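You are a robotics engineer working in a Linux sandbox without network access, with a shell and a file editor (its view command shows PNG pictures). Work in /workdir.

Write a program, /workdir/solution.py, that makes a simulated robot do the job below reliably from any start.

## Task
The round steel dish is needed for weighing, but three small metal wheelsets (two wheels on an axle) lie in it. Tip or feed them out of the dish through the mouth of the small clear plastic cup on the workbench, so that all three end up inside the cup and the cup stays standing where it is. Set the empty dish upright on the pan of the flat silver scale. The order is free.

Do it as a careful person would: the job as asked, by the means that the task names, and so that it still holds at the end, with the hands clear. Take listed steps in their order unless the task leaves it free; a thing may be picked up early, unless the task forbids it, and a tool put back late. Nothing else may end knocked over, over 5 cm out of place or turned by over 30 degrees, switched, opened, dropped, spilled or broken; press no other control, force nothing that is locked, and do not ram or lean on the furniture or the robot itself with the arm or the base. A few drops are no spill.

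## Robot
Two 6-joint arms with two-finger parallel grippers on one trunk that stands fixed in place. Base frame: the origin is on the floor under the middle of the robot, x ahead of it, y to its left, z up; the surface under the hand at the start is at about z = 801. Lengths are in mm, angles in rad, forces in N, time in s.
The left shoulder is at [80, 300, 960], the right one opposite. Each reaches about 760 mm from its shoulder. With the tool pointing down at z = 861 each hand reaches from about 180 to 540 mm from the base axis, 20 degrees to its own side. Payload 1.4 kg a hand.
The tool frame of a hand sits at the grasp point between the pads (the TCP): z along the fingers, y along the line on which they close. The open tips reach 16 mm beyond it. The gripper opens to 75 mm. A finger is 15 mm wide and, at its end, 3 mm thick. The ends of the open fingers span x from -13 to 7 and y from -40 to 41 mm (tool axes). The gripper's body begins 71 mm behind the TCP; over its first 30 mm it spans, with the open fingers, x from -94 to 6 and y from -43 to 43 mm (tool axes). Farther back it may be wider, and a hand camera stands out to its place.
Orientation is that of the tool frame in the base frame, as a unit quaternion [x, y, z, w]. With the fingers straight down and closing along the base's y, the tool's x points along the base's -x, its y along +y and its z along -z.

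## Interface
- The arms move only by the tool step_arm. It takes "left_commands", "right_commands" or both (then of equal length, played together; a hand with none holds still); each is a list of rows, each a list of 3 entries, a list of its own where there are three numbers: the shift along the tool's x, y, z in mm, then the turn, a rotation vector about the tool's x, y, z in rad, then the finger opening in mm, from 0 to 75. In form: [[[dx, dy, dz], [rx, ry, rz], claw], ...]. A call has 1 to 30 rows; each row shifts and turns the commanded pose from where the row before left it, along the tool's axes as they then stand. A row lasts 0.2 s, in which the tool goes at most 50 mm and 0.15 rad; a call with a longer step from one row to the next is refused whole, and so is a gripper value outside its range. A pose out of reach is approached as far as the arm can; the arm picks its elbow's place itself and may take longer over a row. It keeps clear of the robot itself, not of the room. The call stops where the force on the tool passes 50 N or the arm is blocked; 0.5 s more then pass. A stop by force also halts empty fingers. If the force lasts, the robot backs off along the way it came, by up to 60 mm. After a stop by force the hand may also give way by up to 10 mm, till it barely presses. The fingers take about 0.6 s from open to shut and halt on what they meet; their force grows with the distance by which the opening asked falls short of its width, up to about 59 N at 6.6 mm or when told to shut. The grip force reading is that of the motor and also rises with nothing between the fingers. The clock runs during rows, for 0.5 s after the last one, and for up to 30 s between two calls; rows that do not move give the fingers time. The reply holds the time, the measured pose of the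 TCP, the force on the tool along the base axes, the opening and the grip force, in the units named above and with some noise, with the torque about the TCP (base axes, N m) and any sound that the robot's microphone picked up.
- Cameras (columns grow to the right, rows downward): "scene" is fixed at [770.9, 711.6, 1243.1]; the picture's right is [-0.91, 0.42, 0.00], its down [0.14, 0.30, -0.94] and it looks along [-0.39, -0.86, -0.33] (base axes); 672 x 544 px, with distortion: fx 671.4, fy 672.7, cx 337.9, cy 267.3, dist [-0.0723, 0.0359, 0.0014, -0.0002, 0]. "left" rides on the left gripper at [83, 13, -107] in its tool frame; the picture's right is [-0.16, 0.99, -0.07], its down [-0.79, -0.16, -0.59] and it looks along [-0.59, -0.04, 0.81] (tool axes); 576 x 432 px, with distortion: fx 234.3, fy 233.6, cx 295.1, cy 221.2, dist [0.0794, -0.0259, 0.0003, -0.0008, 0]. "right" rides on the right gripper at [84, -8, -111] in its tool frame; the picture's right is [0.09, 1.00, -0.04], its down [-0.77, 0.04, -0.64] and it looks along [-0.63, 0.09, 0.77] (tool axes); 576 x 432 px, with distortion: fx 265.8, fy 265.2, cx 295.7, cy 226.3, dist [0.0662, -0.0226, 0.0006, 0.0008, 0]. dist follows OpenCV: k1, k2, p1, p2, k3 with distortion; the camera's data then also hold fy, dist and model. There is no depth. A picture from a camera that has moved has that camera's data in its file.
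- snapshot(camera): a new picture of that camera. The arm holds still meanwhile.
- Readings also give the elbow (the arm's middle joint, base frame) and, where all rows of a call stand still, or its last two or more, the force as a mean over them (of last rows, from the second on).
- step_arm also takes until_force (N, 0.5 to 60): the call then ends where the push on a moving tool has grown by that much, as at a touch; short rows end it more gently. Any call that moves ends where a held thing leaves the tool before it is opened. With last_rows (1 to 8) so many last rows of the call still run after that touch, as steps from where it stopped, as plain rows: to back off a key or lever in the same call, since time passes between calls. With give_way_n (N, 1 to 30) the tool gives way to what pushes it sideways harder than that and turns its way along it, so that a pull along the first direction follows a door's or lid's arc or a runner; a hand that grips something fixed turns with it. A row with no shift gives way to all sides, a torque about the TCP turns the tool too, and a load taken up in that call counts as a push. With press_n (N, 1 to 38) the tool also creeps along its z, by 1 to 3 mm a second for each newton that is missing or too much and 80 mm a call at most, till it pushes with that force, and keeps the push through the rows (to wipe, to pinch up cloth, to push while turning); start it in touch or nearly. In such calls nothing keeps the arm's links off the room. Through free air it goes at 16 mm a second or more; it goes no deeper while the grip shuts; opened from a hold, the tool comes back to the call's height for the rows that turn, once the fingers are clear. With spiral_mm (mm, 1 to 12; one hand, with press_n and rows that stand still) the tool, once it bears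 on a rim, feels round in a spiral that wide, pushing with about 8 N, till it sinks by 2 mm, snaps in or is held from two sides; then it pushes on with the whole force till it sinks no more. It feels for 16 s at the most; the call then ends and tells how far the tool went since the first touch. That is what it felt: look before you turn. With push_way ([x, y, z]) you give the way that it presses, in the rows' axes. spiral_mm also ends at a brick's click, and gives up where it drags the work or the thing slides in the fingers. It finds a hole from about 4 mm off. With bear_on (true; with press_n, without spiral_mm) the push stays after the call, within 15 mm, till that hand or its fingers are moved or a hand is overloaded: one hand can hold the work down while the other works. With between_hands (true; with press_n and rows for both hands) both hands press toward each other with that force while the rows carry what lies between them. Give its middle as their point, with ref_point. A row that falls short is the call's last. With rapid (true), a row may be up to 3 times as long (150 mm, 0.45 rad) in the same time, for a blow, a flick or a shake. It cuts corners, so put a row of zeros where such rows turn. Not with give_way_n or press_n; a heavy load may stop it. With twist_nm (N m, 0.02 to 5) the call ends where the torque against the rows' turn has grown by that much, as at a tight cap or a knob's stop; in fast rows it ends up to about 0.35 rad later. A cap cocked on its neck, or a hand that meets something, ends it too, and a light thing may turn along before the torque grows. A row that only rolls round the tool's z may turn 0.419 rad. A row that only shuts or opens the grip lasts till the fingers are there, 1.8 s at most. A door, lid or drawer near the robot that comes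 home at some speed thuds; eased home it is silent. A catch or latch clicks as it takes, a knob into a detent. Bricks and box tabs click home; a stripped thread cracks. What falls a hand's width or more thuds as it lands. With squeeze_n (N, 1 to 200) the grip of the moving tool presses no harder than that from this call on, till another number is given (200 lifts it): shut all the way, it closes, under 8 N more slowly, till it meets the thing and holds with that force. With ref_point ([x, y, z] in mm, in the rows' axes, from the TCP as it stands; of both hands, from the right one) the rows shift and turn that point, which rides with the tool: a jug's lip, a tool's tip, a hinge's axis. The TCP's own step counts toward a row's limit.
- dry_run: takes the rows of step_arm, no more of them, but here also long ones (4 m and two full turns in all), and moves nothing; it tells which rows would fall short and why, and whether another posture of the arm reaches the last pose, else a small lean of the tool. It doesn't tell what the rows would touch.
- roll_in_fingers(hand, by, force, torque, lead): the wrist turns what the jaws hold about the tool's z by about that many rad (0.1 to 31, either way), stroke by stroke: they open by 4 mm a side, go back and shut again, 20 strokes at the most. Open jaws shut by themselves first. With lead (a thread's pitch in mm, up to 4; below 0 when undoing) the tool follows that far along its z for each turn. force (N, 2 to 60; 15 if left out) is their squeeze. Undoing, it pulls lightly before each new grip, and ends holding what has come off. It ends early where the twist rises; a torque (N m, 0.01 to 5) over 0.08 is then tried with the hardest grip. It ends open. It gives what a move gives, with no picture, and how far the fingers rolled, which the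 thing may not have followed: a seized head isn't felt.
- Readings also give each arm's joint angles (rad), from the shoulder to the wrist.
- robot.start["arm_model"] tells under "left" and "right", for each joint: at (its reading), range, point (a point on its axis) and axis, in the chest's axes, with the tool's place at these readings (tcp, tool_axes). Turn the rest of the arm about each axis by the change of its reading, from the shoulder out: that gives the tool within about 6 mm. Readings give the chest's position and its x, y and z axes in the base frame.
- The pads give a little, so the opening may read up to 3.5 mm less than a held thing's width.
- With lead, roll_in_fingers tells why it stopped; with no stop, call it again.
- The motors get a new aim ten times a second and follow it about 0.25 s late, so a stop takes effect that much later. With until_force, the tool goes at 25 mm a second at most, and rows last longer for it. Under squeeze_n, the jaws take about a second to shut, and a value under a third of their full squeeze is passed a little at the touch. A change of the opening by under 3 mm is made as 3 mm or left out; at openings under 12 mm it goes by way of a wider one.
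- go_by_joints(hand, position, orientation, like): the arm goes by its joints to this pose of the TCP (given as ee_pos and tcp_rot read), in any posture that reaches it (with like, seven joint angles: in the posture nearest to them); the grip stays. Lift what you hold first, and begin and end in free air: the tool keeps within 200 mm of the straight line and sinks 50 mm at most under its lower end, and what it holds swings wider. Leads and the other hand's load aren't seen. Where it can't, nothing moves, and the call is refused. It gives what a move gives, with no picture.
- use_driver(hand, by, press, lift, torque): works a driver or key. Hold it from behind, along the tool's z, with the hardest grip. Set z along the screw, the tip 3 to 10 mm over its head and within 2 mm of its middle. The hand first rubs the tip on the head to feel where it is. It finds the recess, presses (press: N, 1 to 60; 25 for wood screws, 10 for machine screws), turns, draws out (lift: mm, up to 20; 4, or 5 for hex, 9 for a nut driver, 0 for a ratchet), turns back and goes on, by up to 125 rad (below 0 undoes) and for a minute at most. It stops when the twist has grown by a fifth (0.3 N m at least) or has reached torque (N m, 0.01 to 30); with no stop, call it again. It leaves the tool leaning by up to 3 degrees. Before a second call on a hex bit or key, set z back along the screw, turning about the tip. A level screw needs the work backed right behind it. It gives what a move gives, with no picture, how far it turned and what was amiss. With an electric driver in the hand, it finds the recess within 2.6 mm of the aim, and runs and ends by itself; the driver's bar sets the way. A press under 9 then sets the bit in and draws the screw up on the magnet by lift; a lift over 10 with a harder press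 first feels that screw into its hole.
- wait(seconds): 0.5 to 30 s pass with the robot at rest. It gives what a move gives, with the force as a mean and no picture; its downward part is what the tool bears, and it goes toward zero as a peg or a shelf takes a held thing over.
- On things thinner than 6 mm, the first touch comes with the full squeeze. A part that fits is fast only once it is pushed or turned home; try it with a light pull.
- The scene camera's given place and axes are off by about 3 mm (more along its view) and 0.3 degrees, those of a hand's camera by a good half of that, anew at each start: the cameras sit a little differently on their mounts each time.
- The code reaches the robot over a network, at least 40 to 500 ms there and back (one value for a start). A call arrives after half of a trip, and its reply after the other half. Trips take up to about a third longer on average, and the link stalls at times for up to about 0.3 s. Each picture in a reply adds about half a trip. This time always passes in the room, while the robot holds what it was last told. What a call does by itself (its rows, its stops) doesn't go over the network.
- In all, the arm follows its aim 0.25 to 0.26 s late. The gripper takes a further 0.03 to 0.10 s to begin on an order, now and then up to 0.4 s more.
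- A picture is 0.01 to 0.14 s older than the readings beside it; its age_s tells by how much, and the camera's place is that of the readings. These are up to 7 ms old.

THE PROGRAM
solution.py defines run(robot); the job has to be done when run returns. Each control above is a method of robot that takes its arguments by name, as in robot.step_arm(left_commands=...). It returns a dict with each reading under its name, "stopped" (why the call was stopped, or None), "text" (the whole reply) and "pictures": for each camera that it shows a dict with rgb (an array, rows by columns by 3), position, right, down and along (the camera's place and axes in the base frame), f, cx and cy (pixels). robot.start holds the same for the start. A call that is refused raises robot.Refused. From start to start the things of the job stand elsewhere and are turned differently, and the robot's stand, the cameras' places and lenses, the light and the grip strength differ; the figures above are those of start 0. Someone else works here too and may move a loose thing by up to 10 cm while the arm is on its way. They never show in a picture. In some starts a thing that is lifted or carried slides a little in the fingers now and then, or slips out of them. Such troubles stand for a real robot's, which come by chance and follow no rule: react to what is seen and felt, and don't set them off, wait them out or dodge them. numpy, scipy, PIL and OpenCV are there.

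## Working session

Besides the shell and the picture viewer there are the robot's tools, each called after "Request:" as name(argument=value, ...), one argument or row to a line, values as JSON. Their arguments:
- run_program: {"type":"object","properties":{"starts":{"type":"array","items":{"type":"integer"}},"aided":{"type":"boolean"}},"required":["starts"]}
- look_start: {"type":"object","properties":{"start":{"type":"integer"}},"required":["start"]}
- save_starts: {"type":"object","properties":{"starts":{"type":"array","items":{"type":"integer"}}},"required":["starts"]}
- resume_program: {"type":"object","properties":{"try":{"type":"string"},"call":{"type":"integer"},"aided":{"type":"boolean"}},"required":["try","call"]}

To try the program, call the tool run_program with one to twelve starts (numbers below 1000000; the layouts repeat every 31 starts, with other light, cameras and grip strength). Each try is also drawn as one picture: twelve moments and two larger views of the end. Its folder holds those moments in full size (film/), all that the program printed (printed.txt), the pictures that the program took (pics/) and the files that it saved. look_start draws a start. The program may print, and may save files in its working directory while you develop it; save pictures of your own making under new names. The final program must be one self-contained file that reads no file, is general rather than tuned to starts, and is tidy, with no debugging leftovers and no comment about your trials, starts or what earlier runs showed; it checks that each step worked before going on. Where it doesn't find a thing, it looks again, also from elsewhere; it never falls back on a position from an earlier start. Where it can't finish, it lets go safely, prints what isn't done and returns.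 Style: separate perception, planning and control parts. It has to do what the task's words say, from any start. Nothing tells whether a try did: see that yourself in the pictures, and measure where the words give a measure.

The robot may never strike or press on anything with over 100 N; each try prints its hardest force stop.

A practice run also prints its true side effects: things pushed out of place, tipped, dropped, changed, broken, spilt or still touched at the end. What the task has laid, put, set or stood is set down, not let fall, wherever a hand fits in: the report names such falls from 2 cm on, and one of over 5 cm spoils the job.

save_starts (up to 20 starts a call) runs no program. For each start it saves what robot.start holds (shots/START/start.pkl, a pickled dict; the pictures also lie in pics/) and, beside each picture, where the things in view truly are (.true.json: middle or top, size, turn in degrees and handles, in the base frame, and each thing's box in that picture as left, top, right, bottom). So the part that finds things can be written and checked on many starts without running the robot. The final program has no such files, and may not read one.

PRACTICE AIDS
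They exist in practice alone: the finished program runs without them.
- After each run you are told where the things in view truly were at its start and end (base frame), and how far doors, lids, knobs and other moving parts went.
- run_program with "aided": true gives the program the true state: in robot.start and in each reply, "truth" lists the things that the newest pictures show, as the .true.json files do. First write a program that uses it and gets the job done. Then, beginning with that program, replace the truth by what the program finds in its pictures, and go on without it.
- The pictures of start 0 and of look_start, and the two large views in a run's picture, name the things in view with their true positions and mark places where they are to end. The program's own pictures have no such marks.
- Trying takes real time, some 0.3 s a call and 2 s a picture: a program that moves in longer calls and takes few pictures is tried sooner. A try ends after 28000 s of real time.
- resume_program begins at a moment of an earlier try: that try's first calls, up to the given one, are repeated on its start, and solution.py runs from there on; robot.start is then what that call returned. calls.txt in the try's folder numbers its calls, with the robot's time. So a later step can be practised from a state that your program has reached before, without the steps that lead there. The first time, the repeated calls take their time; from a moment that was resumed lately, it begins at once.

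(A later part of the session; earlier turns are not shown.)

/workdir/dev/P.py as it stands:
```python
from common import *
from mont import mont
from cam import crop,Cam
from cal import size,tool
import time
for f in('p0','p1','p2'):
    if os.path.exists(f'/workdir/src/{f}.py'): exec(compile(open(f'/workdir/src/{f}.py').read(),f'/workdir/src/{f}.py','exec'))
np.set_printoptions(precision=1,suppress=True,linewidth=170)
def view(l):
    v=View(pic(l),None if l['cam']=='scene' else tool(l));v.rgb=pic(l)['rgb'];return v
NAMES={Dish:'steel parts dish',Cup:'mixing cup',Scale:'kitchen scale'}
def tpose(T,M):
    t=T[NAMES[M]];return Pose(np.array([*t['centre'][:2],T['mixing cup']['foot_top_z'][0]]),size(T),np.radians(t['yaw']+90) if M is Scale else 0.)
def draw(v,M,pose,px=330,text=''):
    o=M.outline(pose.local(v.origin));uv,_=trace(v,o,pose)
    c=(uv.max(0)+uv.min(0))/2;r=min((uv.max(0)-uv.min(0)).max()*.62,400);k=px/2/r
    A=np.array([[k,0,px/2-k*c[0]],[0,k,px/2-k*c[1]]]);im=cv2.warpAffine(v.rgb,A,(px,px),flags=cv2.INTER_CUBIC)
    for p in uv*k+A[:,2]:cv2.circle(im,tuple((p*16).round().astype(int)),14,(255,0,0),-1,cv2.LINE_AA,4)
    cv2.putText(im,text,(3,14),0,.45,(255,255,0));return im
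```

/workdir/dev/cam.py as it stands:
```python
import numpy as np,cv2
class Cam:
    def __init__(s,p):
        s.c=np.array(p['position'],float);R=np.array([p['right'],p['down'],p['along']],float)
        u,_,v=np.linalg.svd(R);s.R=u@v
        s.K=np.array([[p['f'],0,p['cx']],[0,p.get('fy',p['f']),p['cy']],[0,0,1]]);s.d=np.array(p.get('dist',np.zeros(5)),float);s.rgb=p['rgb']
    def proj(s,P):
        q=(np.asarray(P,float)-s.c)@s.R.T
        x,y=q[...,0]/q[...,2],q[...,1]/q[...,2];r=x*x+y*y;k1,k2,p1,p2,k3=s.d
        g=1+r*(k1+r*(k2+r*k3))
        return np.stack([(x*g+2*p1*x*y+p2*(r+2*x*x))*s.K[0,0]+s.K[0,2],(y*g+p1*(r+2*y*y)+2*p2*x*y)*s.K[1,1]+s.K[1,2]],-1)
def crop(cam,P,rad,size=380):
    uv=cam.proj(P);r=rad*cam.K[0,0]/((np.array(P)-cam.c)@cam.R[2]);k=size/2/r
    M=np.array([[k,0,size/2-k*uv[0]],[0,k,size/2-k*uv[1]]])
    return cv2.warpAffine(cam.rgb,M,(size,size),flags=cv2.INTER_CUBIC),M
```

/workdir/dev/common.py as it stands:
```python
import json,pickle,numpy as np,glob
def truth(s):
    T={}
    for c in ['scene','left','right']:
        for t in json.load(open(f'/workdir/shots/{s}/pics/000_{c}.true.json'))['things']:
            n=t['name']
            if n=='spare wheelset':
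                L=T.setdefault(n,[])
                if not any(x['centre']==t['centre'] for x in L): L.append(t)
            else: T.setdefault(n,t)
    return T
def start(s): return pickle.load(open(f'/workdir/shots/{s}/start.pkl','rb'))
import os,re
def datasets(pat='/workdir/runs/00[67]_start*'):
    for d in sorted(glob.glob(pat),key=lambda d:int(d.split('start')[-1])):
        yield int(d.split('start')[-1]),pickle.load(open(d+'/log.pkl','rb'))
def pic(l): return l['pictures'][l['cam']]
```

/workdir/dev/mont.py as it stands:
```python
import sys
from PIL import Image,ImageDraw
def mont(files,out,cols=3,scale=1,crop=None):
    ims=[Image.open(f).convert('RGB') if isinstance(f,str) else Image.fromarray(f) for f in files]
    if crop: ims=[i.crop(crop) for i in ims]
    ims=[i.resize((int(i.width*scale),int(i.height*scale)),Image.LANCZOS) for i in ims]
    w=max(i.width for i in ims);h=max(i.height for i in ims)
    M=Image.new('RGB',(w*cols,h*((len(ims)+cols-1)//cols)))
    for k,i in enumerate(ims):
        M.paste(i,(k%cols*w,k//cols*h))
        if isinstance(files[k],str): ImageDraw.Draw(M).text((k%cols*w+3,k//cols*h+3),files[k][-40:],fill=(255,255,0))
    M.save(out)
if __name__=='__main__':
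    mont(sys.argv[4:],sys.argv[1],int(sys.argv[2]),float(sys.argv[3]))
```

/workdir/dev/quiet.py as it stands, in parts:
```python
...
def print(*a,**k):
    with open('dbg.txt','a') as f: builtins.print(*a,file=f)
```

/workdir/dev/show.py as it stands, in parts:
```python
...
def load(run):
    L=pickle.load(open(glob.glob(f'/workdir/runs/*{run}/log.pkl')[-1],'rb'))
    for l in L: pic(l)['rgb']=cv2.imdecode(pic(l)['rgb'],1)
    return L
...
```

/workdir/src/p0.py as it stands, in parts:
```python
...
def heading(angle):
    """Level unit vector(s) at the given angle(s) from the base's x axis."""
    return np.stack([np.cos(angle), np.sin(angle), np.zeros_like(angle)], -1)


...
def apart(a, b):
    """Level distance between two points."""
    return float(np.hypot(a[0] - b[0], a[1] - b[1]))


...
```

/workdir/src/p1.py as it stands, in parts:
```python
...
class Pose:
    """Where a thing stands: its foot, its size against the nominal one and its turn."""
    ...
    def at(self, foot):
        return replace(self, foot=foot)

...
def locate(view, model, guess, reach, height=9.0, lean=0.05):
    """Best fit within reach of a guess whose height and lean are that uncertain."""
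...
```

```bash
cd /workdir; cat src/p5.py
```

```text
class Lookout:
    """Finds the things and keeps where each hand last saw them."""

    def __init__(self, robot, arms):
        self.robot, self.arms = robot, arms
        self.bench = None       # a thing on the bench, for the bench's height and the common size
        self.overview = None    # the last wide picture that showed a thing
        self.latest = {}        # model -> pose, by any camera
        self.close = {}         # (arm, model) -> pose, in that arm's own readings

    def nearest_arm(self, *points):
        return min(self.arms, key=lambda arm: max(apart(point, arm.kin.points[0]) for point in points))

    def take_turn(self, arm):
        """Get the other arm out of the way and this one above the things."""
        for other in self.arms:
            if other is not arm:
                other.park()
        arm.rise(self.clear_height(arm))

    def clear_height(self, arm):
        if self.bench is None:
            return SAFE_HEIGHT
        return self.close.get((arm, Cup), self.bench).place(UP * Cup.HEIGHT)[2] + 32

    def scene(self):
        return View(self.robot.snapshot(camera="scene")["pictures"]["scene"])

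    def look_at(self, arm, point, height, roll=0.0):
        self.take_turn(arm)
        pose = plan_look(arm.kin, point, max(height, self.clear_height(arm)), roll, not arm.holding)
        arm.travel(*pose, opening=0 if arm.holding else 75)
        return arm.view()

    def overviews(self, first):
        """Pictures of the bench from ever more places."""
        yield self.scene()
        if not all(arm.parked for arm in self.arms):
            for arm in self.arms:
                arm.park()
            yield self.scene()
        for arm in sorted(self.arms, key=lambda a: a is not first):
            for radius, angle, roll in ((390, -0.3, 0), (430, -0.7, 0), (390, 0.1, 0), (480, -0.4, -1), (520, -0.8, 1)):
                self.take_turn(arm)
                arm.travel(*viewpoint(arm.kin, arm.from_shoulder(radius, angle, SAFE_HEIGHT + 10), roll * arm.outward))
                yield arm.view()

    def sightings(self, arm, model):
        """Places where a thing may be: where it last was, then what further pictures show."""
        views = self.overviews(arm)
        if model in self.latest:
            yield self.guess(arm, model)
        elif self.overview:
            views = chain([self.overview], views)
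        for view in views:
            if self.bench is None:
                pose = scan_all_sizes(view, model)
            else:
                pose = scan(view, model, self.bench, 9.0 if view.on_hand or model is Dish else 2.0)
            if pose.score > model.pass_mark:
                self.overview = view
                yield replace(pose, lean=(0.0, 0.0))

    def rough(self, model):
        """About where a thing stands."""
        for pose in self.sightings(self.arms[0], model):
            return self.latest.setdefault(model, pose)
        raise Stuck(f"the {model.name} was not found")

    def guess(self, arm, model):
        own, latest = self.close.get((arm, model)), self.latest[model]
        return own if own and apart(own.foot, latest.foot) < 30 else replace(latest, lean=(0.0, 0.0))

    def note(self, arm, model, pose):
        self.close[arm, model] = self.latest[model] = pose
        return pose

    def find(self, arm, view, model, guess=None):
        """A thing's pose in a hand's picture: first close to the guess, then farther round it."""
        guess = guess or self.guess(arm, model)
        pose = locate(view, model, guess, 25)
        if pose.score < model.pass_mark + 0.12:
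            pose = max(pose, locate(view, model, guess, 115), key=lambda p: p.score)
        return self.note(arm, model, pose) if pose.score >= model.pass_mark else None

    def inspect(self, arm, model, roll=0.0):
        """Bring a hand over a thing and measure it from there."""
        above = {Dish: 95, Cup: 90, Scale: 160}[model]
        for sighting in self.sightings(arm, model):
            guess = sighting
            for _ in range(3):
                view = self.look_at(arm, guess.place(UP * model.HEIGHT), guess.foot[2] + above, roll)
                pose = self.find(arm, view, model, guess)
                if pose is None:
                    break
                first, self.bench = self.bench is None, self.bench or sighting
                if apart(pose.foot, guess.foot) < 30 and not first:
                    return pose, view
                guess = pose
        raise Stuck(f"the {model.name} was not found")


class Feeder:
    """Takes the wheelsets one by one and lets them into the cup."""
    COUNT = 3

    def __init__(self, lookout):
        self.look = lookout
        self.fed = 0

    def empty_dish(self):
        """Feed what lies in the dish, until looks from three sides show nothing more."""
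        look, blanks, misses = self.look, 0, 0
        while self.fed < self.COUNT and blanks < 3:
            if misses > 9:
                raise Stuck("a wheelset could not be taken out of the dish")
            arm = self.ready_arm(look.rough(Dish).foot)
            dish, view = look.inspect(arm, Dish, roll=(0, 1.1, -1.1)[(blanks + misses // 2) % 3])
            found = wheelsets_in_dish(view, dish)
            blanks = 0 if found else blanks + 1
            if found and not self.feed(arm, found[misses % len(found)], found, self.in_dish):
                misses += 1

    def gather_strays(self, centre):
        """Search the bench for wheelsets that slipped out on the way, and feed them too."""
        look = self.look
        for spot in plan_search(centre):
            for attempt in range(5):
                if self.fed == self.COUNT:
                    return
                arm = self.ready_arm(spot)
                floor = look.guess(arm, Cup)
                floor = floor.at(at_height(spot, floor.foot[2]))
                found = self.on_bench(arm, look.look_at(arm, floor.foot, floor.foot[2] + 100), floor)
                if not found:
                    break
                self.feed(arm, found[attempt % len(found)], found, self.on_bench)

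    def in_dish(self, arm, view, floor):
        dish = self.look.find(arm, view, Dish)
        return wheelsets_in_dish(view, dish) if dish else []

    def on_bench(self, arm, view, floor):
        self.look.find(arm, view, Cup)
        return wheelsets_on_bench(view, floor, self.look.guess(arm, Cup), self.look.guess(arm, Scale))

    def ready_arm(self, place):
        """The arm that best reaches both a place and the cup, once it has seen the cup itself."""
        arm = self.look.nearest_arm(place, self.look.rough(Cup).foot)
        if (arm, Cup) not in self.look.close:
            self.look.inspect(arm, Cup)
        return arm

    def feed(self, arm, wheelset, found, survey):
        """One go at one wheelset. `survey` finds the wheelsets in a picture of the place where it lies."""
        pinch = self.line_up(arm, wheelset, found, survey)
        if pinch is None or not self.take(arm, pinch):
            return False
        try:
            released = self.release(arm, pinch.overhang)
        except Stuck:
            self.put_back(arm, pinch)
            raise
        self.fed += released
        return released

    def line_up(self, arm, wheelset, found, survey):
        """Hover over a wheelset and plan the pinch again from what the hand sees there."""
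        look = self.look
        pinch = plan_pinch(arm.kin, wheelset, found, look.guess(arm, Dish), look.guess(arm, Cup))
        if pinch is None or not arm.travel(pinch.tip + 42 * UP, pinch.axes, opening=55):
            return None
        found = survey(arm, arm.view(), wheelset.floor)
        again = min(found, key=lambda other: apart(other.centre, wheelset.centre), default=None)
        if again is None or apart(again.centre, wheelset.centre) > 15:
            return None
        return plan_pinch(arm.kin, again, found, look.guess(arm, Dish), look.guess(arm, Cup))

    def take(self, arm, pinch):
        """Stand the open fingers on the floor, see that the wheel is between them, pinch and lift."""
        arm.travel(pinch.tip + 42 * UP, pinch.axes, opening=WHEEL_OPENING)
        if arm.settle(pinch.tip + 20 * UP, pinch.axes, height=7):
            for attempt in range(3):
                arm.nudge(pinch.tip + 6 * UP, pinch.axes)
                arm.touch_down(pinch.tip[2])
                felt = pinch.wheelset.floor.foot[2] + arm.tip[2] - pinch.tip[2]
                seen = wheelset_between_fingers(arm.view(), pinch.wheelset, felt)
                if seen is None or attempt == 2 or apart(pinch.following(seen).tip, arm.tip) < 4.5:
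                    break
                pinch = pinch.following(seen)
                arm.shift(24 * UP, step=8)
                arm.settle(pinch.tip + 14 * UP, pinch.axes, height=7)
            arm.play(arm.kin.inverse(arm.tip - 6 * UP, arm.axes, arm.aim), opening=0, rest=6, squeeze_n=20)
        arm.rise(self.look.clear_height(arm))
        return arm.holding

    def release(self, arm, overhang):
        """Lower the held wheelset into the cup's mouth and open. False if it was lost before that."""
        look = self.look
        for _ in range(6):
            cup = look.guess(arm, Cup)
            tip, axes = plan_release(arm.kin, cup, overhang)
            look.take_turn(arm)
            arm.travel(tip + 40 * UP, axes, step=20)
            if not arm.holding:
                return False
            seen = look.find(arm, arm.view(), Cup)
            if seen is None:
                look.inspect(arm, Cup)
            elif apart(seen.foot, cup.foot) < 8 and self.enter_cup(arm, tip + seen.foot - cup.foot, axes, seen):
                held = arm.holding
                arm.play(arm.aim, opening=max(arm.gap + 6, 16), rest=3)
                arm.shift(25 * UP, step=8)
                look.inspect(arm, Cup)
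                return held
        raise Stuck("the hand could not be lined up with the cup")

    def enter_cup(self, arm, tip, axes, cup):
        """Go down into the mouth and see that the cup is still round the fingers."""
        if not (arm.settle(tip + 21 * UP, axes, 1.2, 9) and arm.settle(tip, axes, 2, 5)):
            return False
        seen = self.look.find(arm, arm.view(), Cup)
        return seen is not None and apart(seen.foot, cup.foot) < 8

    def put_back(self, arm, pinch):
        if arm.holding:
            self.look.take_turn(arm)
            arm.travel(at_height(pinch.tip, self.look.clear_height(arm)), pinch.axes)
            arm.settle(pinch.tip + 15 * UP, pinch.axes)
            arm.touch_down(pinch.tip[2])
            arm.let_go(WHEEL_OPENING)


class Carrier:
    """Takes the dish by its rim, carries it low and round the cup, and stands it on the pan."""
    CLEARANCE = 25.0

    def __init__(self, lookout):
        self.look = lookout
        self.placed = False

    def weigh_dish(self):
        look = self.look
        for attempt in range(9):
            arm = look.nearest_arm(look.rough(Scale).foot)
            scale, view = look.inspect(arm, Scale)
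            pan = Scale.pan(scale)
            dish = apart(look.rough(Dish).foot, pan.foot) < 80 and look.find(arm, view, Dish)
            self.placed = bool(dish) and np.hypot(*view.relative(dish, pan)[:2]) < 12 + 2 * attempt
            if self.placed:
                return
            if not self.move_dish(arm, pan, onto_scale=True):
                self.bring_nearer(arm, pan)
        raise Stuck("the dish could not be set on the pan")

    def bring_nearer(self, placer, pan):
        """Have the other arm stand the dish farther along its way, within the placing arm's reach."""
        look = self.look
        helper = next(arm for arm in look.arms if arm is not placer)
        cup, dish = look.inspect(helper, Cup)[0], look.inspect(helper, Dish)[0]
        if not self.move_dish(helper, plan_stopover(placer.kin, dish, cup, pan), onto_scale=False):
            raise Stuck("the dish is out of reach")

    def move_dish(self, arm, goal, onto_scale):
        """One go at standing the dish at the goal. False if that is beyond this arm's reach."""
        look = self.look
        cup, dish = look.inspect(arm, Cup)[0], look.inspect(arm, Dish)[0]
        hold = plan_carry(arm.kin, dish, cup, route_round(dish.foot, goal.foot, cup))
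        if hold is not None and self.grasp(arm, hold, dish):
            self.carry(arm, hold, goal, onto_scale)
        return hold is not None

    def grasp(self, arm, hold, dish):
        tip, axes = hold.hand(arm.kin, dish)
        arm.travel(tip - 30 * axes[:, 2] + 35 * UP, axes, opening=RIM_OPENING)
        for back in (34, 12):
            seen = self.look.find(arm, arm.view(), Dish)
            if seen is None or apart(seen.foot, dish.foot) > 25:
                return False
            tip, axes = hold.hand(arm.kin, seen)
            if not arm.settle(tip - back * axes[:, 2], axes, 3, 6):
                return False
        if arm.settle(tip, axes):
            arm.play(arm.aim, opening=0, rest=5, squeeze_n=200)
        return arm.holding

    def carry(self, arm, hold, goal, onto_scale):
        """Stage by stage, seeing anew each time how the dish sits in the fingers and where the things are."""
        look = self.look
        start = look.guess(arm, Dish)
        bench = look.guess(arm, Cup).foot[2]
        arm.loaded = True
        for stage in range(30):
            view = arm.view()
            dish = locate(view, Dish, hold.dish(arm.tip, arm.axes, start.size), 25, lean=0.08)
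            if not arm.holding or dish.score < Dish.pass_mark:
                break
            hold = Hold.seen(arm.kin, arm.tip, arm.axes, dish)
            view = view.without(Dish, dish)
            look.find(arm, view, Cup)
            if onto_scale and apart(dish.foot, goal.foot) < 130 and look.find(arm, view, Scale):
                goal = Scale.pan(look.guess(arm, Scale))
            height = goal.foot[2] + self.CLEARANCE
            if apart(dish.foot, start.foot) < 25 and dish.foot[2] < height - 12 and stage < 10:
                foot = at_height(start.foot, dish.foot[2] + 14)
            elif apart(dish.foot, goal.foot) > 12:
                foot = at_height(route_round(dish.foot, goal.foot, look.guess(arm, Cup))[:7][-1], height)
            else:
                break
            arm.nudge(*hold.hand(arm.kin, goal.at(foot)), step=14)
        here = hold.dish(arm.tip, arm.axes, start.size).foot
        if apart(here, goal.foot) > 40:
            goal = goal.at(at_height(here, bench))
        if arm.holding:
            tip, axes = hold.hand(arm.kin, goal)
            arm.settle(tip + 12 * UP, axes, 2.5, 6)
            arm.touch_down(tip[2] + 4, leeway=25)
        arm.let_go(RIM_OPENING)
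        look.note(arm, Dish, goal)


def run(robot):
    arms = [Arm(robot, "left"), Arm(robot, "right")]
    lookout = Lookout(robot, arms)
    feeder, carrier = Feeder(lookout), Carrier(lookout)
    try:
        for arm in arms:
            arm.park()
        lookout.inspect(arms[0], Dish)
        feeder.empty_dish()
        midway = (lookout.rough(Dish).foot + lookout.rough(Cup).foot) / 2
        carrier.weigh_dish()
        feeder.gather_strays(midway)
    except Stuck as trouble:
        print(f"Stopped: {trouble}.")
    for arm in arms:
        arm.park()
    if feeder.fed < feeder.COUNT:
        print(f"Not done: {feeder.COUNT - feeder.fed} of the wheelsets did not get into the cup.")
    if not carrier.placed:
        print("Not done: the dish does not stand on the scale's pan.")
```

```bash
cd /workdir; cat dev/build.sh dev/hook.py dev/sum.py dev/ed.py dev/lg.sh dev/show.py; ls runs | tail -30
```

```text
#!/bin/sh
cd /workdir; cat src/p[0-9].py > solution.py
[ "$1" = final ] || cat dev/hook.py >> solution.py
python dev/lint.py


# ---- dev hooks ----
import pickle, time, sys, traceback
np.set_printoptions(precision=1, suppress=True, linewidth=200)
LOG = []
CALLS = [0]
def dbg(*a):
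    with open('dbg.txt', 'a') as f: print(*a, file=f)
def who():
    return '<'.join(f.name for f in traceback.extract_stack()[::-1][2:5] if f.name not in ('run', '_run', 'w'))
def hook(owner, name, after):
    old = getattr(owner, name) if owner else globals()[name]
    def w(*a, **k):
        r = old(*a, **k); after(r, *a, **k); return r
    setattr(owner, name, w) if owner else globals().__setitem__(name, w)
def fp(p): return None if p is None else f'{p.foot} s{p.size:.3f} yaw{np.degrees(p.yaw):.0f} lean{np.degrees(p.lean)} sc{p.score:.2f}'
hook(Arm, 'play', lambda r, s, *a, **k: dbg('  ', s.side[0], f'c{CALLS[0]}', f"t{s.reply['clock']:.0f}", who(), s.tip, 'err', s.tip - s.kin.forward(s.aim)[0], 'tilt%.0f' % np.degrees(np.arccos(-s.axes[2, 2])), 'F', np.round(s.reply[s.side + '_contact_force']), 'gap', s.gap, '' if r else 'STOP ' + str(s.reply['stopped']) + str([v for k, v in s.reply.items() if 'out of reach' in k]), *[f'SOUND {v}' for k, v in s.reply.items() if ('sound' in k or 'heard' in k) and v]))
hook(Lookout, 'find', lambda r, s, arm, view, model, *a, **k: (dbg('find', model.name, fp(r)), LOG[-1].setdefault('fits', []).append((model.name, r and r.__dict__))))
hook(None, 'scan_all_sizes', lambda r, *a: dbg('scan_all', fp(r)))
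hook(None, 'scan', lambda r, v, m, *a: len(a) > 1 and dbg('scan', m.name, fp(r)))
hook(None, 'find_wheelsets', lambda r, v, fl, reach, *a: (dbg('wheelsets', *[f'{w.centre[:2]} y{np.degrees(w.yaw):.0f} {w.score * 1000:.0f};' for w in r[:4]]), LOG[-1].setdefault('floors', []).append((fl.__dict__, reach))))
hook(None, 'plan_carry', lambda r, *a: dbg('plan_carry', r and r.offset))
hook(Hold, 'seen', lambda r, kin, tip, axes, d: (dbg('held', fp(d), 'off', r.offset), LOG[-1].setdefault('fits', []).append(('dish', d.__dict__))))
hook(None, 'plan_pinch', lambda r, *a: dbg('pinch', r and r.tip, r and r.axes[:, 2] * 57, r and (r.wheelset.centre - r.tip) @ r.axes))
hook(None, 'wheelset_between_fingers', lambda r, v, w, h: dbg('between dz %.1f' % (h - w.floor.foot[2]), r and (r.centre - v.pivot) @ rot(UP * np.arctan2(*(v.pivot - v.origin)[1::-1])), r and (r.centre - w.centre)[:2], r and round(r.score * 1000)))
hook(Feeder, 'take', lambda r, s, arm, p: dbg('took', r, arm.gap))
class Spy:
    def __init__(s, r): s.r = r; s.start = r.start; s.Refused = r.Refused; s.last = r.start
    def step_arm(s, **k):
        CALLS[0] += 1; s.last = s.r.step_arm(**k); return s.last
    def go_by_joints(s, **k):
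        CALLS[0] += 1; dbg('anchor'); s.last = s.r.go_by_joints(**k); return s.last
    def wait(s, **k):
        CALLS[0] += 1; s.last = s.r.wait(**k); return s.last
    def snapshot(s, camera):
        CALLS[0] += 1; r = s.r.snapshot(camera=camera)
        p = dict(r['pictures'][camera]); p['rgb'] = cv2.imencode('.png', p['rgb'])[1]
        LOG.append(dict(cam=camera, tag=who(), call=CALLS[0], pictures={camera: p}, truth=r.get('truth', []), read={k: v for k, v in s.last.items() if k not in ('truth', 'pictures', 'arm_model')}))
        short = {'spare wheelset': 'w', 'mixing cup': 'cup', 'steel parts dish': 'dish', 'kitchen scale': 'scale'}
        dbg('PIC', len(LOG) - 1, camera, f'c{CALLS[0]}', who(), *[short[t['name']] + str([int(x) for x in t['centre']]).replace(' ', '') + (f"^{t['tilt']}" if t['tilt'] else '') for t in r.get('truth', []) if t['name'] in short])
        return r
_run = run
def run(robot):
    t = time.process_time()
    try: _run(Spy(robot))
    except Exception: dbg(traceback.format_exc()); raise
    finally: pickle.dump(LOG, open('log.pkl', 'wb')); dbg('cpu', time.process_time() - t)
import sys,re,glob,numpy as np
# one-screen story of each run
for d in sorted(glob.glob(f'/workdir/runs/{sys.argv[1]}*'),key=lambda d:int(d.split('start')[-1])):
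    T=open(d+'/dbg.txt').read().split('\n');out=[];last={};sc={};F=0
    for l in T:
        if l.startswith('PIC'):
            for n,x,t in re.findall(r'(cup|dish|scale)(\[[^]]*\])(\^\d+)?',l):
                x=np.array(eval(x))
                if n in last and np.hypot(*(x-last[n])[:2])>(3 if n!='dish' else 10) and not(n=='dish' and ('carry' in l or carry)):out.append(f'{n.upper()}{(x-last[n])[:2]}@{l.split()[1]}')
                if t and int(t[1:])>(8 if n=='dish' else 1):out.append(f'{n}{t}@{l.split()[1]}')
                last[n]=x
            carry='carry' in l
            if 'overviews' in l and 'scene' not in l:out.append('survey')
        elif l.startswith('between'):
            m=re.findall(r'dz (\S+) (?:\[([^]]*)\])?',l)[0];out.append(f"(z{float(m[0]):.0f} {','.join('%.0f'%float(a) for a in m[1].split()[:2])})")
        elif l.startswith('took'):out.append('g'+l.split()[2])
        elif l.startswith('plan_carry'):out.append('carry' if '[' in l else 'nocarry')
        elif l.startswith('find') and 'None' not in l:sc.setdefault(l.split()[1],[]).append(float(l[-4:]))
        elif l.startswith('DROP'):out.append(l)
        if 'STOP' in l:out.append(l[l.index('STOP'):][:70]+'@'+l.split()[1])
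        if 'SOUND' in l:out.append(l[l.index('SOUND'):][:50]+'@'+l.split()[1])
    print(d.split('start')[-1],':',*out,{k:min(v) for k,v in sc.items()},open(d+'/printed.txt').read().strip()[:200])
def sub(f,*pairs):
    p=f'/workdir/src/{f}.py';s=open(p).read()
    for a,b in zip(pairs[::2],pairs[1::2]):
        if isinstance(a,tuple):
            i=s.index(a[0]);j=s.index(a[1],i+1) if a[1] else len(s);s=s[:i]+b+s[j:]
        else:
            assert a in s,a
            s=s.replace(a,b)
    open(p,'w').write(s)
#!/bin/sh
# lg.sh run from-pattern nlines
sed -n "/$2/,\$p" /workdir/runs/$1/dbg.txt | head -${3:-40} | sed -E 's/ F \[[^]]*\]//; s/ t[0-9]+ / /; s/line<//; s/nudge<//; s/view<//; s/ s[01]\.[0-9]+//; s/ yaw-?0 / /; s/  +/ /g; s/\[ /[/g' | cut -c1-${4:-150}
from P import *
import sys
def load(run):
    L=pickle.load(open(glob.glob(f'/workdir/runs/*{run}/log.pkl')[-1],'rb'))
    for l in L: pic(l)['rgb']=cv2.imdecode(pic(l)['rgb'],1)
    return L
MODELS={m.name:m for m in(Dish,Cup,Scale)}
def over(l,i=''):
    v=view(l);im=v.rgb.copy()
    for n,p in l.get('fits',[]):
        if p:
            p=Pose(**p);uv,_=trace(v,MODELS[n].outline(p.local(v.origin)),p)
            for q in uv[:60 if n=='cup' else None:2]:cv2.circle(im,tuple((q*16).round().astype(int)),10,(255,0,0),-1,cv2.LINE_AA,4)
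    cv2.putText(im,f"{i} {l['tag']}",(3,16),0,.55,(255,255,0));return im
if __name__=='__main__':
    A=[]
    for a in sys.argv[1:]:
        if 'start' in a:L=load(a)
        else:A.append(over(L[int(a)],a))
    mont(A,'/tmp/a.png',min(3,len(A)),.9)
007_start8
007_start9
008_start0
008_start5
009_start10
010_start0
010_start3
011_start10
012_start1
012_start28
012_start3
012_start6
013_start11
013_start14
013_start15
013_start16
014_start13
014_start17
014_start21
015_start12
015_start13
015_start19
015_start20
015_start22
015_start23
015_start24
015_start25
016_start31
016_start32
016_start35
```

View /workdir/start0/pics/000_scene.png

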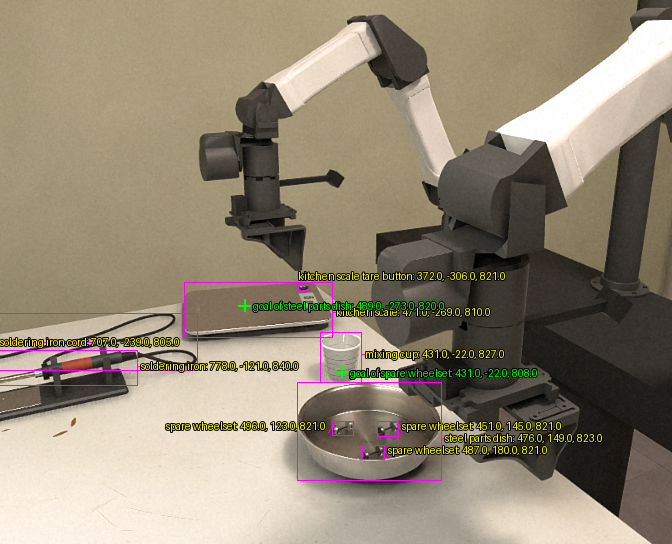

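```bash
cd /workdir; grep -n -B2 'find dish.*sc0\.[67]' runs/016_start31/dbg.txt | cut -c1-220; echo; grep -h '^held' runs/01[2-6]*/dbg.txt | sed -E 's/.* sc([0-9.]+) .*/\1/' | sort | uniq -c | head -8; echo; grep -h '^find dish' runs/01[2-6]*/dbg.txt | sed -E 's/.* sc([0-9.]+).*/\1/' | sort | uniq -c | head -8;  grep -h '^find .*None' runs/01[2-6]*/dbg.txt | sort | uniq -c
```

```text
120-   l c82 t108 travel<rel [538.7 115.1 868.1] err [ 0.2 -2.   1.6] tilt13 F [-7.  2. -1.] gap 10.0 
121-PIC 17 left c83 view<rel<feed w[524,123,867]^44 cup[431,-22,827] w[457,97,821]^15 w[454,141,821]^1 dish[480,145,823] scale[471,-269,810]
122:find dish [493.1 140.7 799.8] s1.006 yaw-0 lean[-2.5 -2.2] sc0.72
123-   l c84 t110 travel<rel [549.8 117.3 868.2] err [ 0.5 -1.8  3.8] tilt14 F [-6.  2.  0.] gap 10.0 
124-PIC 18 left c85 view<rel<feed w[528,121,867]^44 cup[431,-22,827] w[457,97,821]^15 w[454,141,821]^1 dish[480,145,823] scale[471,-269,810]
125:find dish [500.5 144.1 799.7] s1.006 yaw-0 lean[-2.6 -1.8] sc0.67
--
142-   l c98 t131 travel<line_up [551.7 123.3 862.9] err [0.9 1.4 5. ] tilt17 F [-2.  1.  1.] gap 56.2 
143-PIC 20 left c99 view<line_up<feed w[530,127,821]^46 cup[431,-22,827] w[464,96,821]^14 w[463,140,821]^14 dish[490,142,823] scale[471,-269,810]
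144:find dish [497.  133.1 801.2] s1.006 yaw-0 lean[-0.9 -3.4] sc0.71
--
163-   l c113 t148 travel<rel [440.1 155.8 861.4] err [ 0.4  0.7 -4.4] tilt11 F [ 4. -2.  1.] gap 10.4 
164-PIC 22 left c114 view<rel<feed w[438,162,861]^26 cup[431,-22,827] w[464,95,821]^34 w[463,140,821]^32 dish[490,138,823] scale[471,-269,810]
165:find dish [491.9 129.6 801.5] s1.006 yaw-0 lean[ 0.4 -3.8] sc0.71
166-   l c115 t150 travel<rel [434.7 154.7 863.3] err [ 0.1  3.1 -2.8] tilt11 F [ 5. -1.  0.] gap 10.4 
167-PIC 23 left c116 view<rel<feed w[433,163,863]^26 cup[431,-22,827] w[464,95,821]^34 w[463,140,821]^32 dish[490,138,823] scale[471,-269,810]
168:find dish [491.  127.1 801.7] s1.006 yaw-0 lean[ 0.3 -3.9] sc0.69
--
239-   l c162 t218 travel<line_up [451.2 145.6 854.3] err [ 1.2  0.9 -2.4] tilt15 F [ 4. -1.  1.] gap 56.8 
240-PIC 35 left c163 view<line_up<feed w[439,156,821]^41 cup[432,-23,827] w[428,-22,811]^126 w[459,142,821]^18 dish[486,142,823] scale[471,-269,810]
241:find dish [487.5 131.6 802.5] s1.006 yaw-0 lean[ 0.4 -4.1] sc0.79

      2 0.74
      1 0.75
      2 0.76
      4 0.77
      3 0.78
      5 0.79
      4 0.80
      2 0.83

      1 0.67
      1 0.69
      2 0.71
      1 0.72
      1 0.75
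      2 0.79
      3 0.80
      3 0.81
    163 find cup None
      3 find dish None
     14 find scale None
```

```bash
cd /workdir/dev; python show.py 016_start31 17 18 20 23 35 2; grep -B1 '^find dish None' ../runs/01[2-6]*/dbg.txt | cut -c1-240
```

```text
../runs/016_start31/dbg.txt-PIC 25 left c128 view<line_up<feed w[438,156,821]^25 cup[431,-22,827] w[459,97,821]^34 w[458,141,821]^30 dish[485,140,823] scale[471,-269,810]
../runs/016_start31/dbg.txt:find dish None
--
../runs/016_start35/dbg.txt-PIC 17 left c78 view<rel<feed w[439,232,821]^5 cup[504,93,827] w[432,261,870]^22 w[364,224,821]^37 dish[417,207,823] scale[440,-185,810]
../runs/016_start35/dbg.txt:find dish None
--
../runs/016_start35/dbg.txt-PIC 18 left c80 view<rel<feed w[439,232,821]^5 cup[504,93,827] w[432,261,870]^22 w[364,224,821]^37 dish[417,207,823] scale[440,-185,810]
../runs/016_start35/dbg.txt:find dish None
```

View /tmp/a.png

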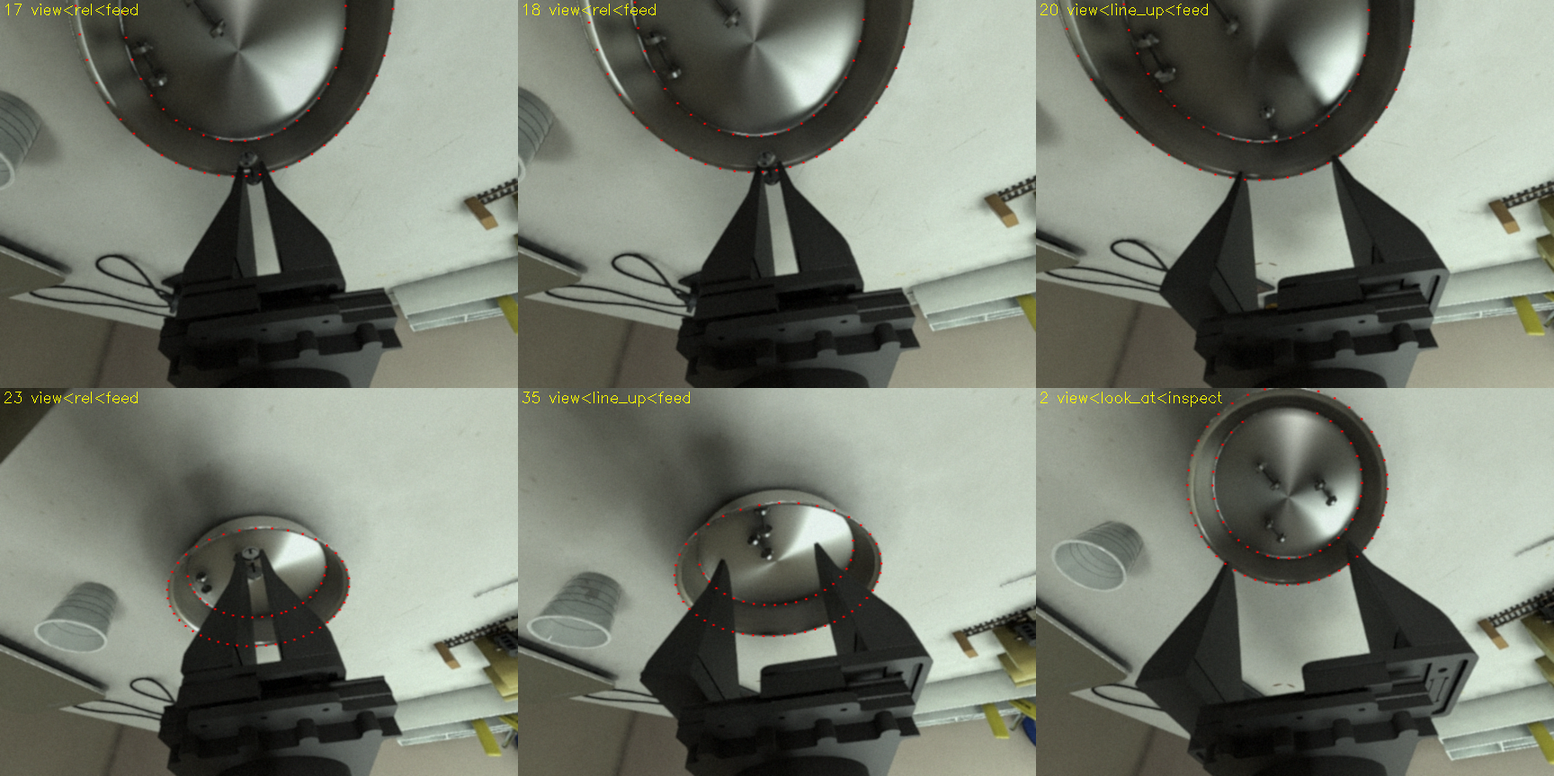

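```bash
cd /workdir/dev; cat P.py | head -40; cat > t17.py <<'E'
from show import *
import sys
rng=np.random.default_rng(0)
L=load('016_start31')
prev=Pose(**L[24]['fits'][0][1])
v=view(L[25]);p=locate(v,Dish,prev,25);print(p.foot,prev.foot,p.score)
# false fits near a wrong guess
S=[]
for run in ['015_start12','015_start19','015_start22','016_start31','012_start6']:
    L=load(run)
    for l in L:
        f=[p for n,p in l.get('fits',[]) if n=='dish' and p]
        if f and l['cam']!='scene' and ('line_up' in l['tag'] or 'inspect' in l['tag']):
            p=Pose(**f[0]);v=view(l)
            for k in range(3):
                d=rng.uniform(50,110);g=p.at(p.foot+d*heading(rng.uniform(0,6.28)))
                q=locate(v,Dish,g,25)
                if apart(q.foot,g.foot)<15:S.append(q.score)
print(len(S),np.sort(S)[-12:].round(2))
E
python t17.py
```

```text
from common import *
from mont import mont
from cam import crop,Cam
from cal import size,tool
import time
for f in('p0','p1','p2'):
    if os.path.exists(f'/workdir/src/{f}.py'): exec(compile(open(f'/workdir/src/{f}.py').read(),f'/workdir/src/{f}.py','exec'))
np.set_printoptions(precision=1,suppress=True,linewidth=170)
def view(l):
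    v=View(pic(l),None if l['cam']=='scene' else tool(l));v.rgb=pic(l)['rgb'];return v
NAMES={Dish:'steel parts dish',Cup:'mixing cup',Scale:'kitchen scale'}
def tpose(T,M):
    t=T[NAMES[M]];return Pose(np.array([*t['centre'][:2],T['mixing cup']['foot_top_z'][0]]),size(T),np.radians(t['yaw']+90) if M is Scale else 0.)
def draw(v,M,pose,px=330,text=''):
    o=M.outline(pose.local(v.origin));uv,_=trace(v,o,pose)
    c=(uv.max(0)+uv.min(0))/2;r=min((uv.max(0)-uv.min(0)).max()*.62,400);k=px/2/r
    A=np.array([[k,0,px/2-k*c[0]],[0,k,px/2-k*c[1]]]);im=cv2.warpAffine(v.rgb,A,(px,px),flags=cv2.INTER_CUBIC)
    for p in uv*k+A[:,2]:cv2.circle(im,tuple((p*16).round().astype(int)),14,(255,0,0),-1,cv2.LINE_AA,4)
    cv2.putText(im,text,(3,14),0,.45,(255,255,0));return im
[486.4 131.3 801.3] [484.1 129.4 801.7] 0.6177368849660898
3 [0.  0.1 0.2]
```

```bash
cd /workdir; grep -h '^took' runs/01[0-6]*/dbg.txt | awk '{printf "%.0f\n",$3}' | sort -n | uniq -c; echo; grep -h 'grasp<move_dish' runs/01[2-6]*/dbg.txt | grep -E 't[0-9]+ grasp<' | sed -E 's/.*gap ([0-9.]+).*/\1/' | sort -n | tr '\n' ' '; echo; python dev/sum.py 015
```

```text
     21 10

2.2 2.4 2.5 2.5 2.5 2.8 2.9 2.9 3.0 3.0 3.3 3.5 3.5 3.6 3.6 3.9 4.4 4.4 4.5 4.5 4.6 4.8 4.8 5.2 
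12 : (z0 -5,-3) CUP[ 3 -1]@9 (z-1 -3,-1) (z0 -7,-0) carry {'dish': 0.83, 'cup': 0.54, 'scale': 0.6} 
13 : (z3 -8,1) (z3 -7,-1) (z2 -6,-1) carry {'dish': 0.85, 'cup': 0.67, 'scale': 0.69} 
19 : survey (z-5 2,-4) (z-0 -6,1) (z-4 1,-2) (z0 -4,-1) (z-5 -0,-1) (z0 -4,1) carry {'dish': 0.87, 'cup': 0.49, 'scale': 0.58} 
20 : (z0 -4,-3) CUP[ 4 -2]@10 (z1 -5,-0) (z-1 -5,-2) nocarry carry carry {'dish': 0.8, 'cup': 0.67, 'scale': 0.8} 
22 : (z-0 -6,-0) (z-1 -6,-1) (z0 -7,-1) carry {'dish': 0.8, 'cup': 0.72, 'scale': 0.53} 
23 : (z-3 -6,-1) (z-1 -2,-3) (z-0 -5,-1) (z-2 -4,-0) carry {'dish': 0.89, 'cup': 0.5, 'scale': 0.62} 
24 : (z-0 -5,-2) (z0 -4,-0) (z-0 -4,-0) carry {'dish': 0.84, 'cup': 0.57, 'scale': 0.55} 
25 : (z-4 -3,-2) (z-4 -4,-0) (z-5 -1,-0) (z0 -4,0) carry {'dish': 0.86, 'cup': 0.5, 'scale': 0.48} 
```

```bash
cd /workdir; grep -hE 't[0-9]+ (take<feed|travel<release)' runs/01[2-6]*/dbg.txt | sed -E 's/.*gap ([0-9.]+).*/\1/' | awk '{printf "%.0f\n",$1}' | sort -n | uniq -c; grep -hE 'nudge<carry' runs/01[2-6]*/dbg.txt | sed -E 's/.*gap ([0-9.]+).*/\1/' | sort -n | head -5 | tr '\n' ' '; cat dev/drop.py; dev/lg.sh 015_start20 'plan_carry \[' 75
```

```text
      9 0
      1 8
     18 9
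     48 10
     14 11
2.2 2.2 2.2 2.2 2.2 _rel = Feeder.release
SHARES = [0.75, 0.55, 0.2]
def rel(self, arm, o):
    if SHARES:
        t = SHARES.pop(0)
        tip, axes = plan_release(arm.kin, self.look.guess(arm, Cup), o)
        goal = arm.kin.inverse(tip + 40 * UP, axes)
        arm.play(arm.aim + t * (goal - arm.aim), step=20)
        arm.play(arm.aim, opening=16, rest=2); arm.play(arm.aim, opening=0, rest=4); dbg('DROPPED', t)
    return _rel(self, arm, o)
Feeder.release = rel
plan_carry [-71.3 0. 26.5]
 l c125 travel<grasp [436.5 192.8 933.6] err [-0.7 -2.2 -2.6] tilt24 gap 23.4 
PIC 31 left c126 grasp<move_dish w[481,-37,854]^5 cup[485,-31,871] w[492,-28,854]^60 w[482,-29,854]^8 dish[518,180,866] scale[474,-240,854]
find dish [516.3 176.3 848.9] lean[-1.6 -2.6] sc0.94
 l c127 settle [431.8 193.5 906.1] err [-1.2 -0.8 -1.9] tilt25 gap 23.4 
PIC 32 left c128 grasp<move_dish w[481,-37,854]^5 cup[485,-31,871] w[492,-28,854]^60 w[482,-29,854]^8 dish[518,180,866] scale[474,-240,854]
find dish [516.7 173.1 849.1] lean[-1.4 -2.5] sc0.94
 l c129 settle [442. 192.5 883.6] err [0.4 -0.7 3.4] tilt25 gap 23.4 
 l c130 settle [448. 191.9 874.1] err [-4.1 -1. -0.9] tilt24 gap 23.4 
 l c131 grasp<move_dish [448.9 191.7 874.4] err [-3.3 -1.2 -0.6] tilt25 gap 2.8 
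PIC 33 left c132 carry<move_dish w[481,-37,854]^5 cup[485,-31,871] w[492,-28,854]^60 w[482,-29,854]^8 dish[514,175,868]^3 scale[474,-240,854]
held [514.8 170.1 847.9] lean[-0.7 -5.1] sc0.94 off [-69.4 2.7 26.4]
find cup None
 l c133 carry [443.5 195.8 879.9] err [-7.7 -0.3 -6.4] tilt19 gap 2.8 
PIC 34 left c134 carry<move_dish w[481,-37,854]^5 cup[485,-31,871] w[492,-28,854]^60 w[482,-29,854]^8 dish[508,179,869]^3 scale[474,-240,854]
held [509.6 174.9 855. ] lean[-1.2 0.9] sc0.96 off [-69.3 2.4 24.9]
find cup None
 l c135 carry [444.8 195.8 887.4] err [-17.6 2.3 -23.3] tilt20 gap 2.8 
PIC 35 left c136 carry<move_dish w[481,-37,854]^5 cup[485,-31,871] w[492,-28,854]^60 w[482,-29,854]^8 dish[509,179,875]^2 scale[474,-240,854]
held [511.5 174.7 862.2] lean[-1. 0.2] sc0.97 off [-69.9 2.5 25.2]
find cup None
 l c137 carry [483.9 142.1 896.6] err [-14.6 6.4 -16.5] tilt22 gap 2.8 
PIC 36 left c138 carry<move_dish w[481,-37,854]^5 cup[485,-31,871] w[492,-28,854]^60 w[482,-29,854]^8 dish[547,121,887]^1 scale[474,-240,854]
held [549. 114.7 872.5] lean[-1.5 -0.8] sc0.95 off [-70.6 2.6 24.2]
find cup None
 l c139 carry [515. 89.4 897. ] err [-15.9 6.5 -16.7] tilt22 gap 2.8 
PIC 37 left c140 carry<move_dish w[481,-37,854]^5 cup[485,-31,871] w[492,-28,854]^60 w[482,-29,854]^8 dish[576,65,887] scale[474,-240,854]
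held [575.8 57.3 870.9] lean[-2.2 -2.1] sc0.94 off [-68.8 3.1 26.1]
find cup None
 l c141 carry [537.2 63.3 899.6] err [-13.8 6.5 -15.6] tilt22 gap 2.8 
PIC 38 left c142 carry<move_dish w[481,-37,854]^5 cup[485,-31,871] w[492,-28,854]^60 w[482,-29,854]^8 dish[598,36,888]^1 scale[474,-240,854]
held [597.5 29.1 873. ] lean[-1.7 -1.8] sc0.94 off [-69.3 3.4 26.5]
find cup None
 l c143 settle [534.4 64.6 883.5] err [-14.2 6.7 -12.9] tilt21 gap 2.8 
 l c144 touch_down [535.1 64.4 883. ] err [-13.6 6.5 -10.8] tilt21 gap 2.8 
 l c145 touch_down [535.4 64.2 880.2] err [-13.3 6.4 -11.1] tilt21 gap 2.8 
 l c146 touch_down [536.2 63.8 879. ] err [-12.5 6. -9.8] tilt21 gap 2.8 
 l c147 touch_down [537.7 62. 878.1] err [-11. 4.2 -8.3] tilt22 gap 2.8 
 l c148 touch_down [538.7 62.2 877.3] err [-10.1 4.4 -6.5] tilt22 gap 2.8 
 l c149 touch_down [539.4 61.7 876.5] err [-9.3 3.9 -4.8] tilt22 gap 2.8 
 l c150 let_go<carry [538.7 61.4 876.5] err [-0.7 -0.3 -0. ] tilt22 gap 2.8 
 l c151 let_go<carry [538.7 61.5 876.3] err [-0.7 -0.2 -0.2] tilt22 gap 23.8 
 l c152 shift<let_go [527.1 63. 906. ] err [-1. -0.4 -10.2] tilt21 gap 23.8 
 l c153 shift<rise [527. 64.6 958.9] err [-1.1 1.2 -8.1] tilt22 gap 23.8 
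 l c154 travel<park [263.1 411.3 979.8] err [1.2 1. -0.2] tilt0 gap 23.8 
 r c155 travel<look_at [420.7 -245.2 1000.8] err [-0.2 1.1 2.5] tilt7 gap 74.9 
PIC 39 right c156 look_at<inspect w[481,-37,854]^5 cup[485,-31,871] w[492,-28,854]^60 w[482,-29,854]^8 dish[600,35,866] scale[474,-240,854]
find scale [475.8 -237.3 838.3] yaw-9 lean[-0.5 2.7] sc0.90
 r c157 travel<look_at [486.1 -36.6 936.1] err [-2.7 -2.2 5.5] tilt18 gap 74.9 
PIC 40 right c158 look_at<inspect w[481,-37,854]^5 cup[485,-31,871] w[492,-28,854]^60 w[482,-29,854]^8 dish[600,35,866] scale[474,-240,854]
find cup [488.2 -34.9 840.3] lean[-0.4 2.2] sc0.83
 r c159 travel<look_at [564.1 11. 946.6] err [-1.2 0. 4.3] tilt37 gap 74.9 
PIC 41 right c160 look_at<inspect w[481,-37,854]^5 cup[485,-31,871] w[492,-28,854]^60 w[482,-29,854]^8 dish[600,35,866] scale[474,-240,854]
find dish [603.1 30.6 837.3] lean[-0.8 1.5] sc0.92
plan_carry [-58.8 -40.2 26.5]
 r c161 travel<grasp [557.7 -34.2 917.6] err [-0.9 3.1 -6.9] tilt30 gap 24.1 
PIC 42 right c162 grasp<move_dish w[481,-37,854]^5 cup[485,-31,871] w[492,-28,854]^60 w[482,-29,854]^8 dish[600,35,866] scale[474,-240,854]
find dish [599.8 29.1 837.4] lean[-0.9 2. ] sc0.93
 r c163 settle [552.3 -39.7 893.1] err [-2.2 2.5 -6.9] tilt30 gap 24.1 
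PIC 43 right c164 grasp<move_dish w[481,-37,854]^5 cup[485,-31,871] w[492,-28,854]^60 w[482,-29,854]^8 dish[600,35,866] scale[474,-240,854]
find dish [599.7 29.5 837.3] lean[-0.9 1.9] sc0.92
 r c165 settle [564.9 -36.8 875.1] err [-4.6 1.1 2.8] tilt31 gap 24.1 
 r c166 settle [570.6 -35.5 863.6] err [-4.5 1.1 2.6] tilt31 gap 24.1 
 r c167 grasp<move_dish [572.4 -35.1 863.6] err [-2.7 1.6 2.7] tilt31 gap 4.5 
PIC 44 right c168 carry<move_dish w[481,-37,854]^5 cup[485,-31,871] w[492,-28,854]^60 w[482,-29,854]^8 dish[597,36,868]^2 scale[474,-240,854]
held [597.4 30.7 837. ] lean[0.1 0.8] sc0.92 off [-55.8 -42.9 26.7]
find cup [488.5 -39.6 837.6] lean[-0.3 2.7] sc0.80
 r c169 carry [569.1 -38.9 868.1] err [-5.9 -0.2 -5.8] tilt27 gap 4.5 
PIC 45 right c170 carry<move_dish w[481,-37,854]^5 cup[485,-31,871] w[492,-28,854]^60 w[482,-29,854]^8 dish[594,32,868]^2 scale[474,-240,854]
held [594.1 27. 841.4] lean[-1.6 4.2] sc0.92 off [-55.7 -43.1 26.7]
find cup [488.5 -39.6 838.1] lean[-0.4 2.7] sc0.81
 r c171 carry [567. -42.5 877.1] err [-14.7 -6.8 -23.4] tilt26 gap 4.5 
PIC 46 right c172 carry<move_dish w[481,-37,854]^5 cup[485,-31,871] w[492,-28,854]^60 w[482,-29,854]^8 dish[592,28,876]^3 scale[474,-240,854]
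held [591.6 22.9 851.1] lean[-1.9 4.8] sc0.93 off [-54.9 -43.1 26. ]
find cup [488.3 -38.6 839.1] lean[-1.7 3.1] sc0.85
```

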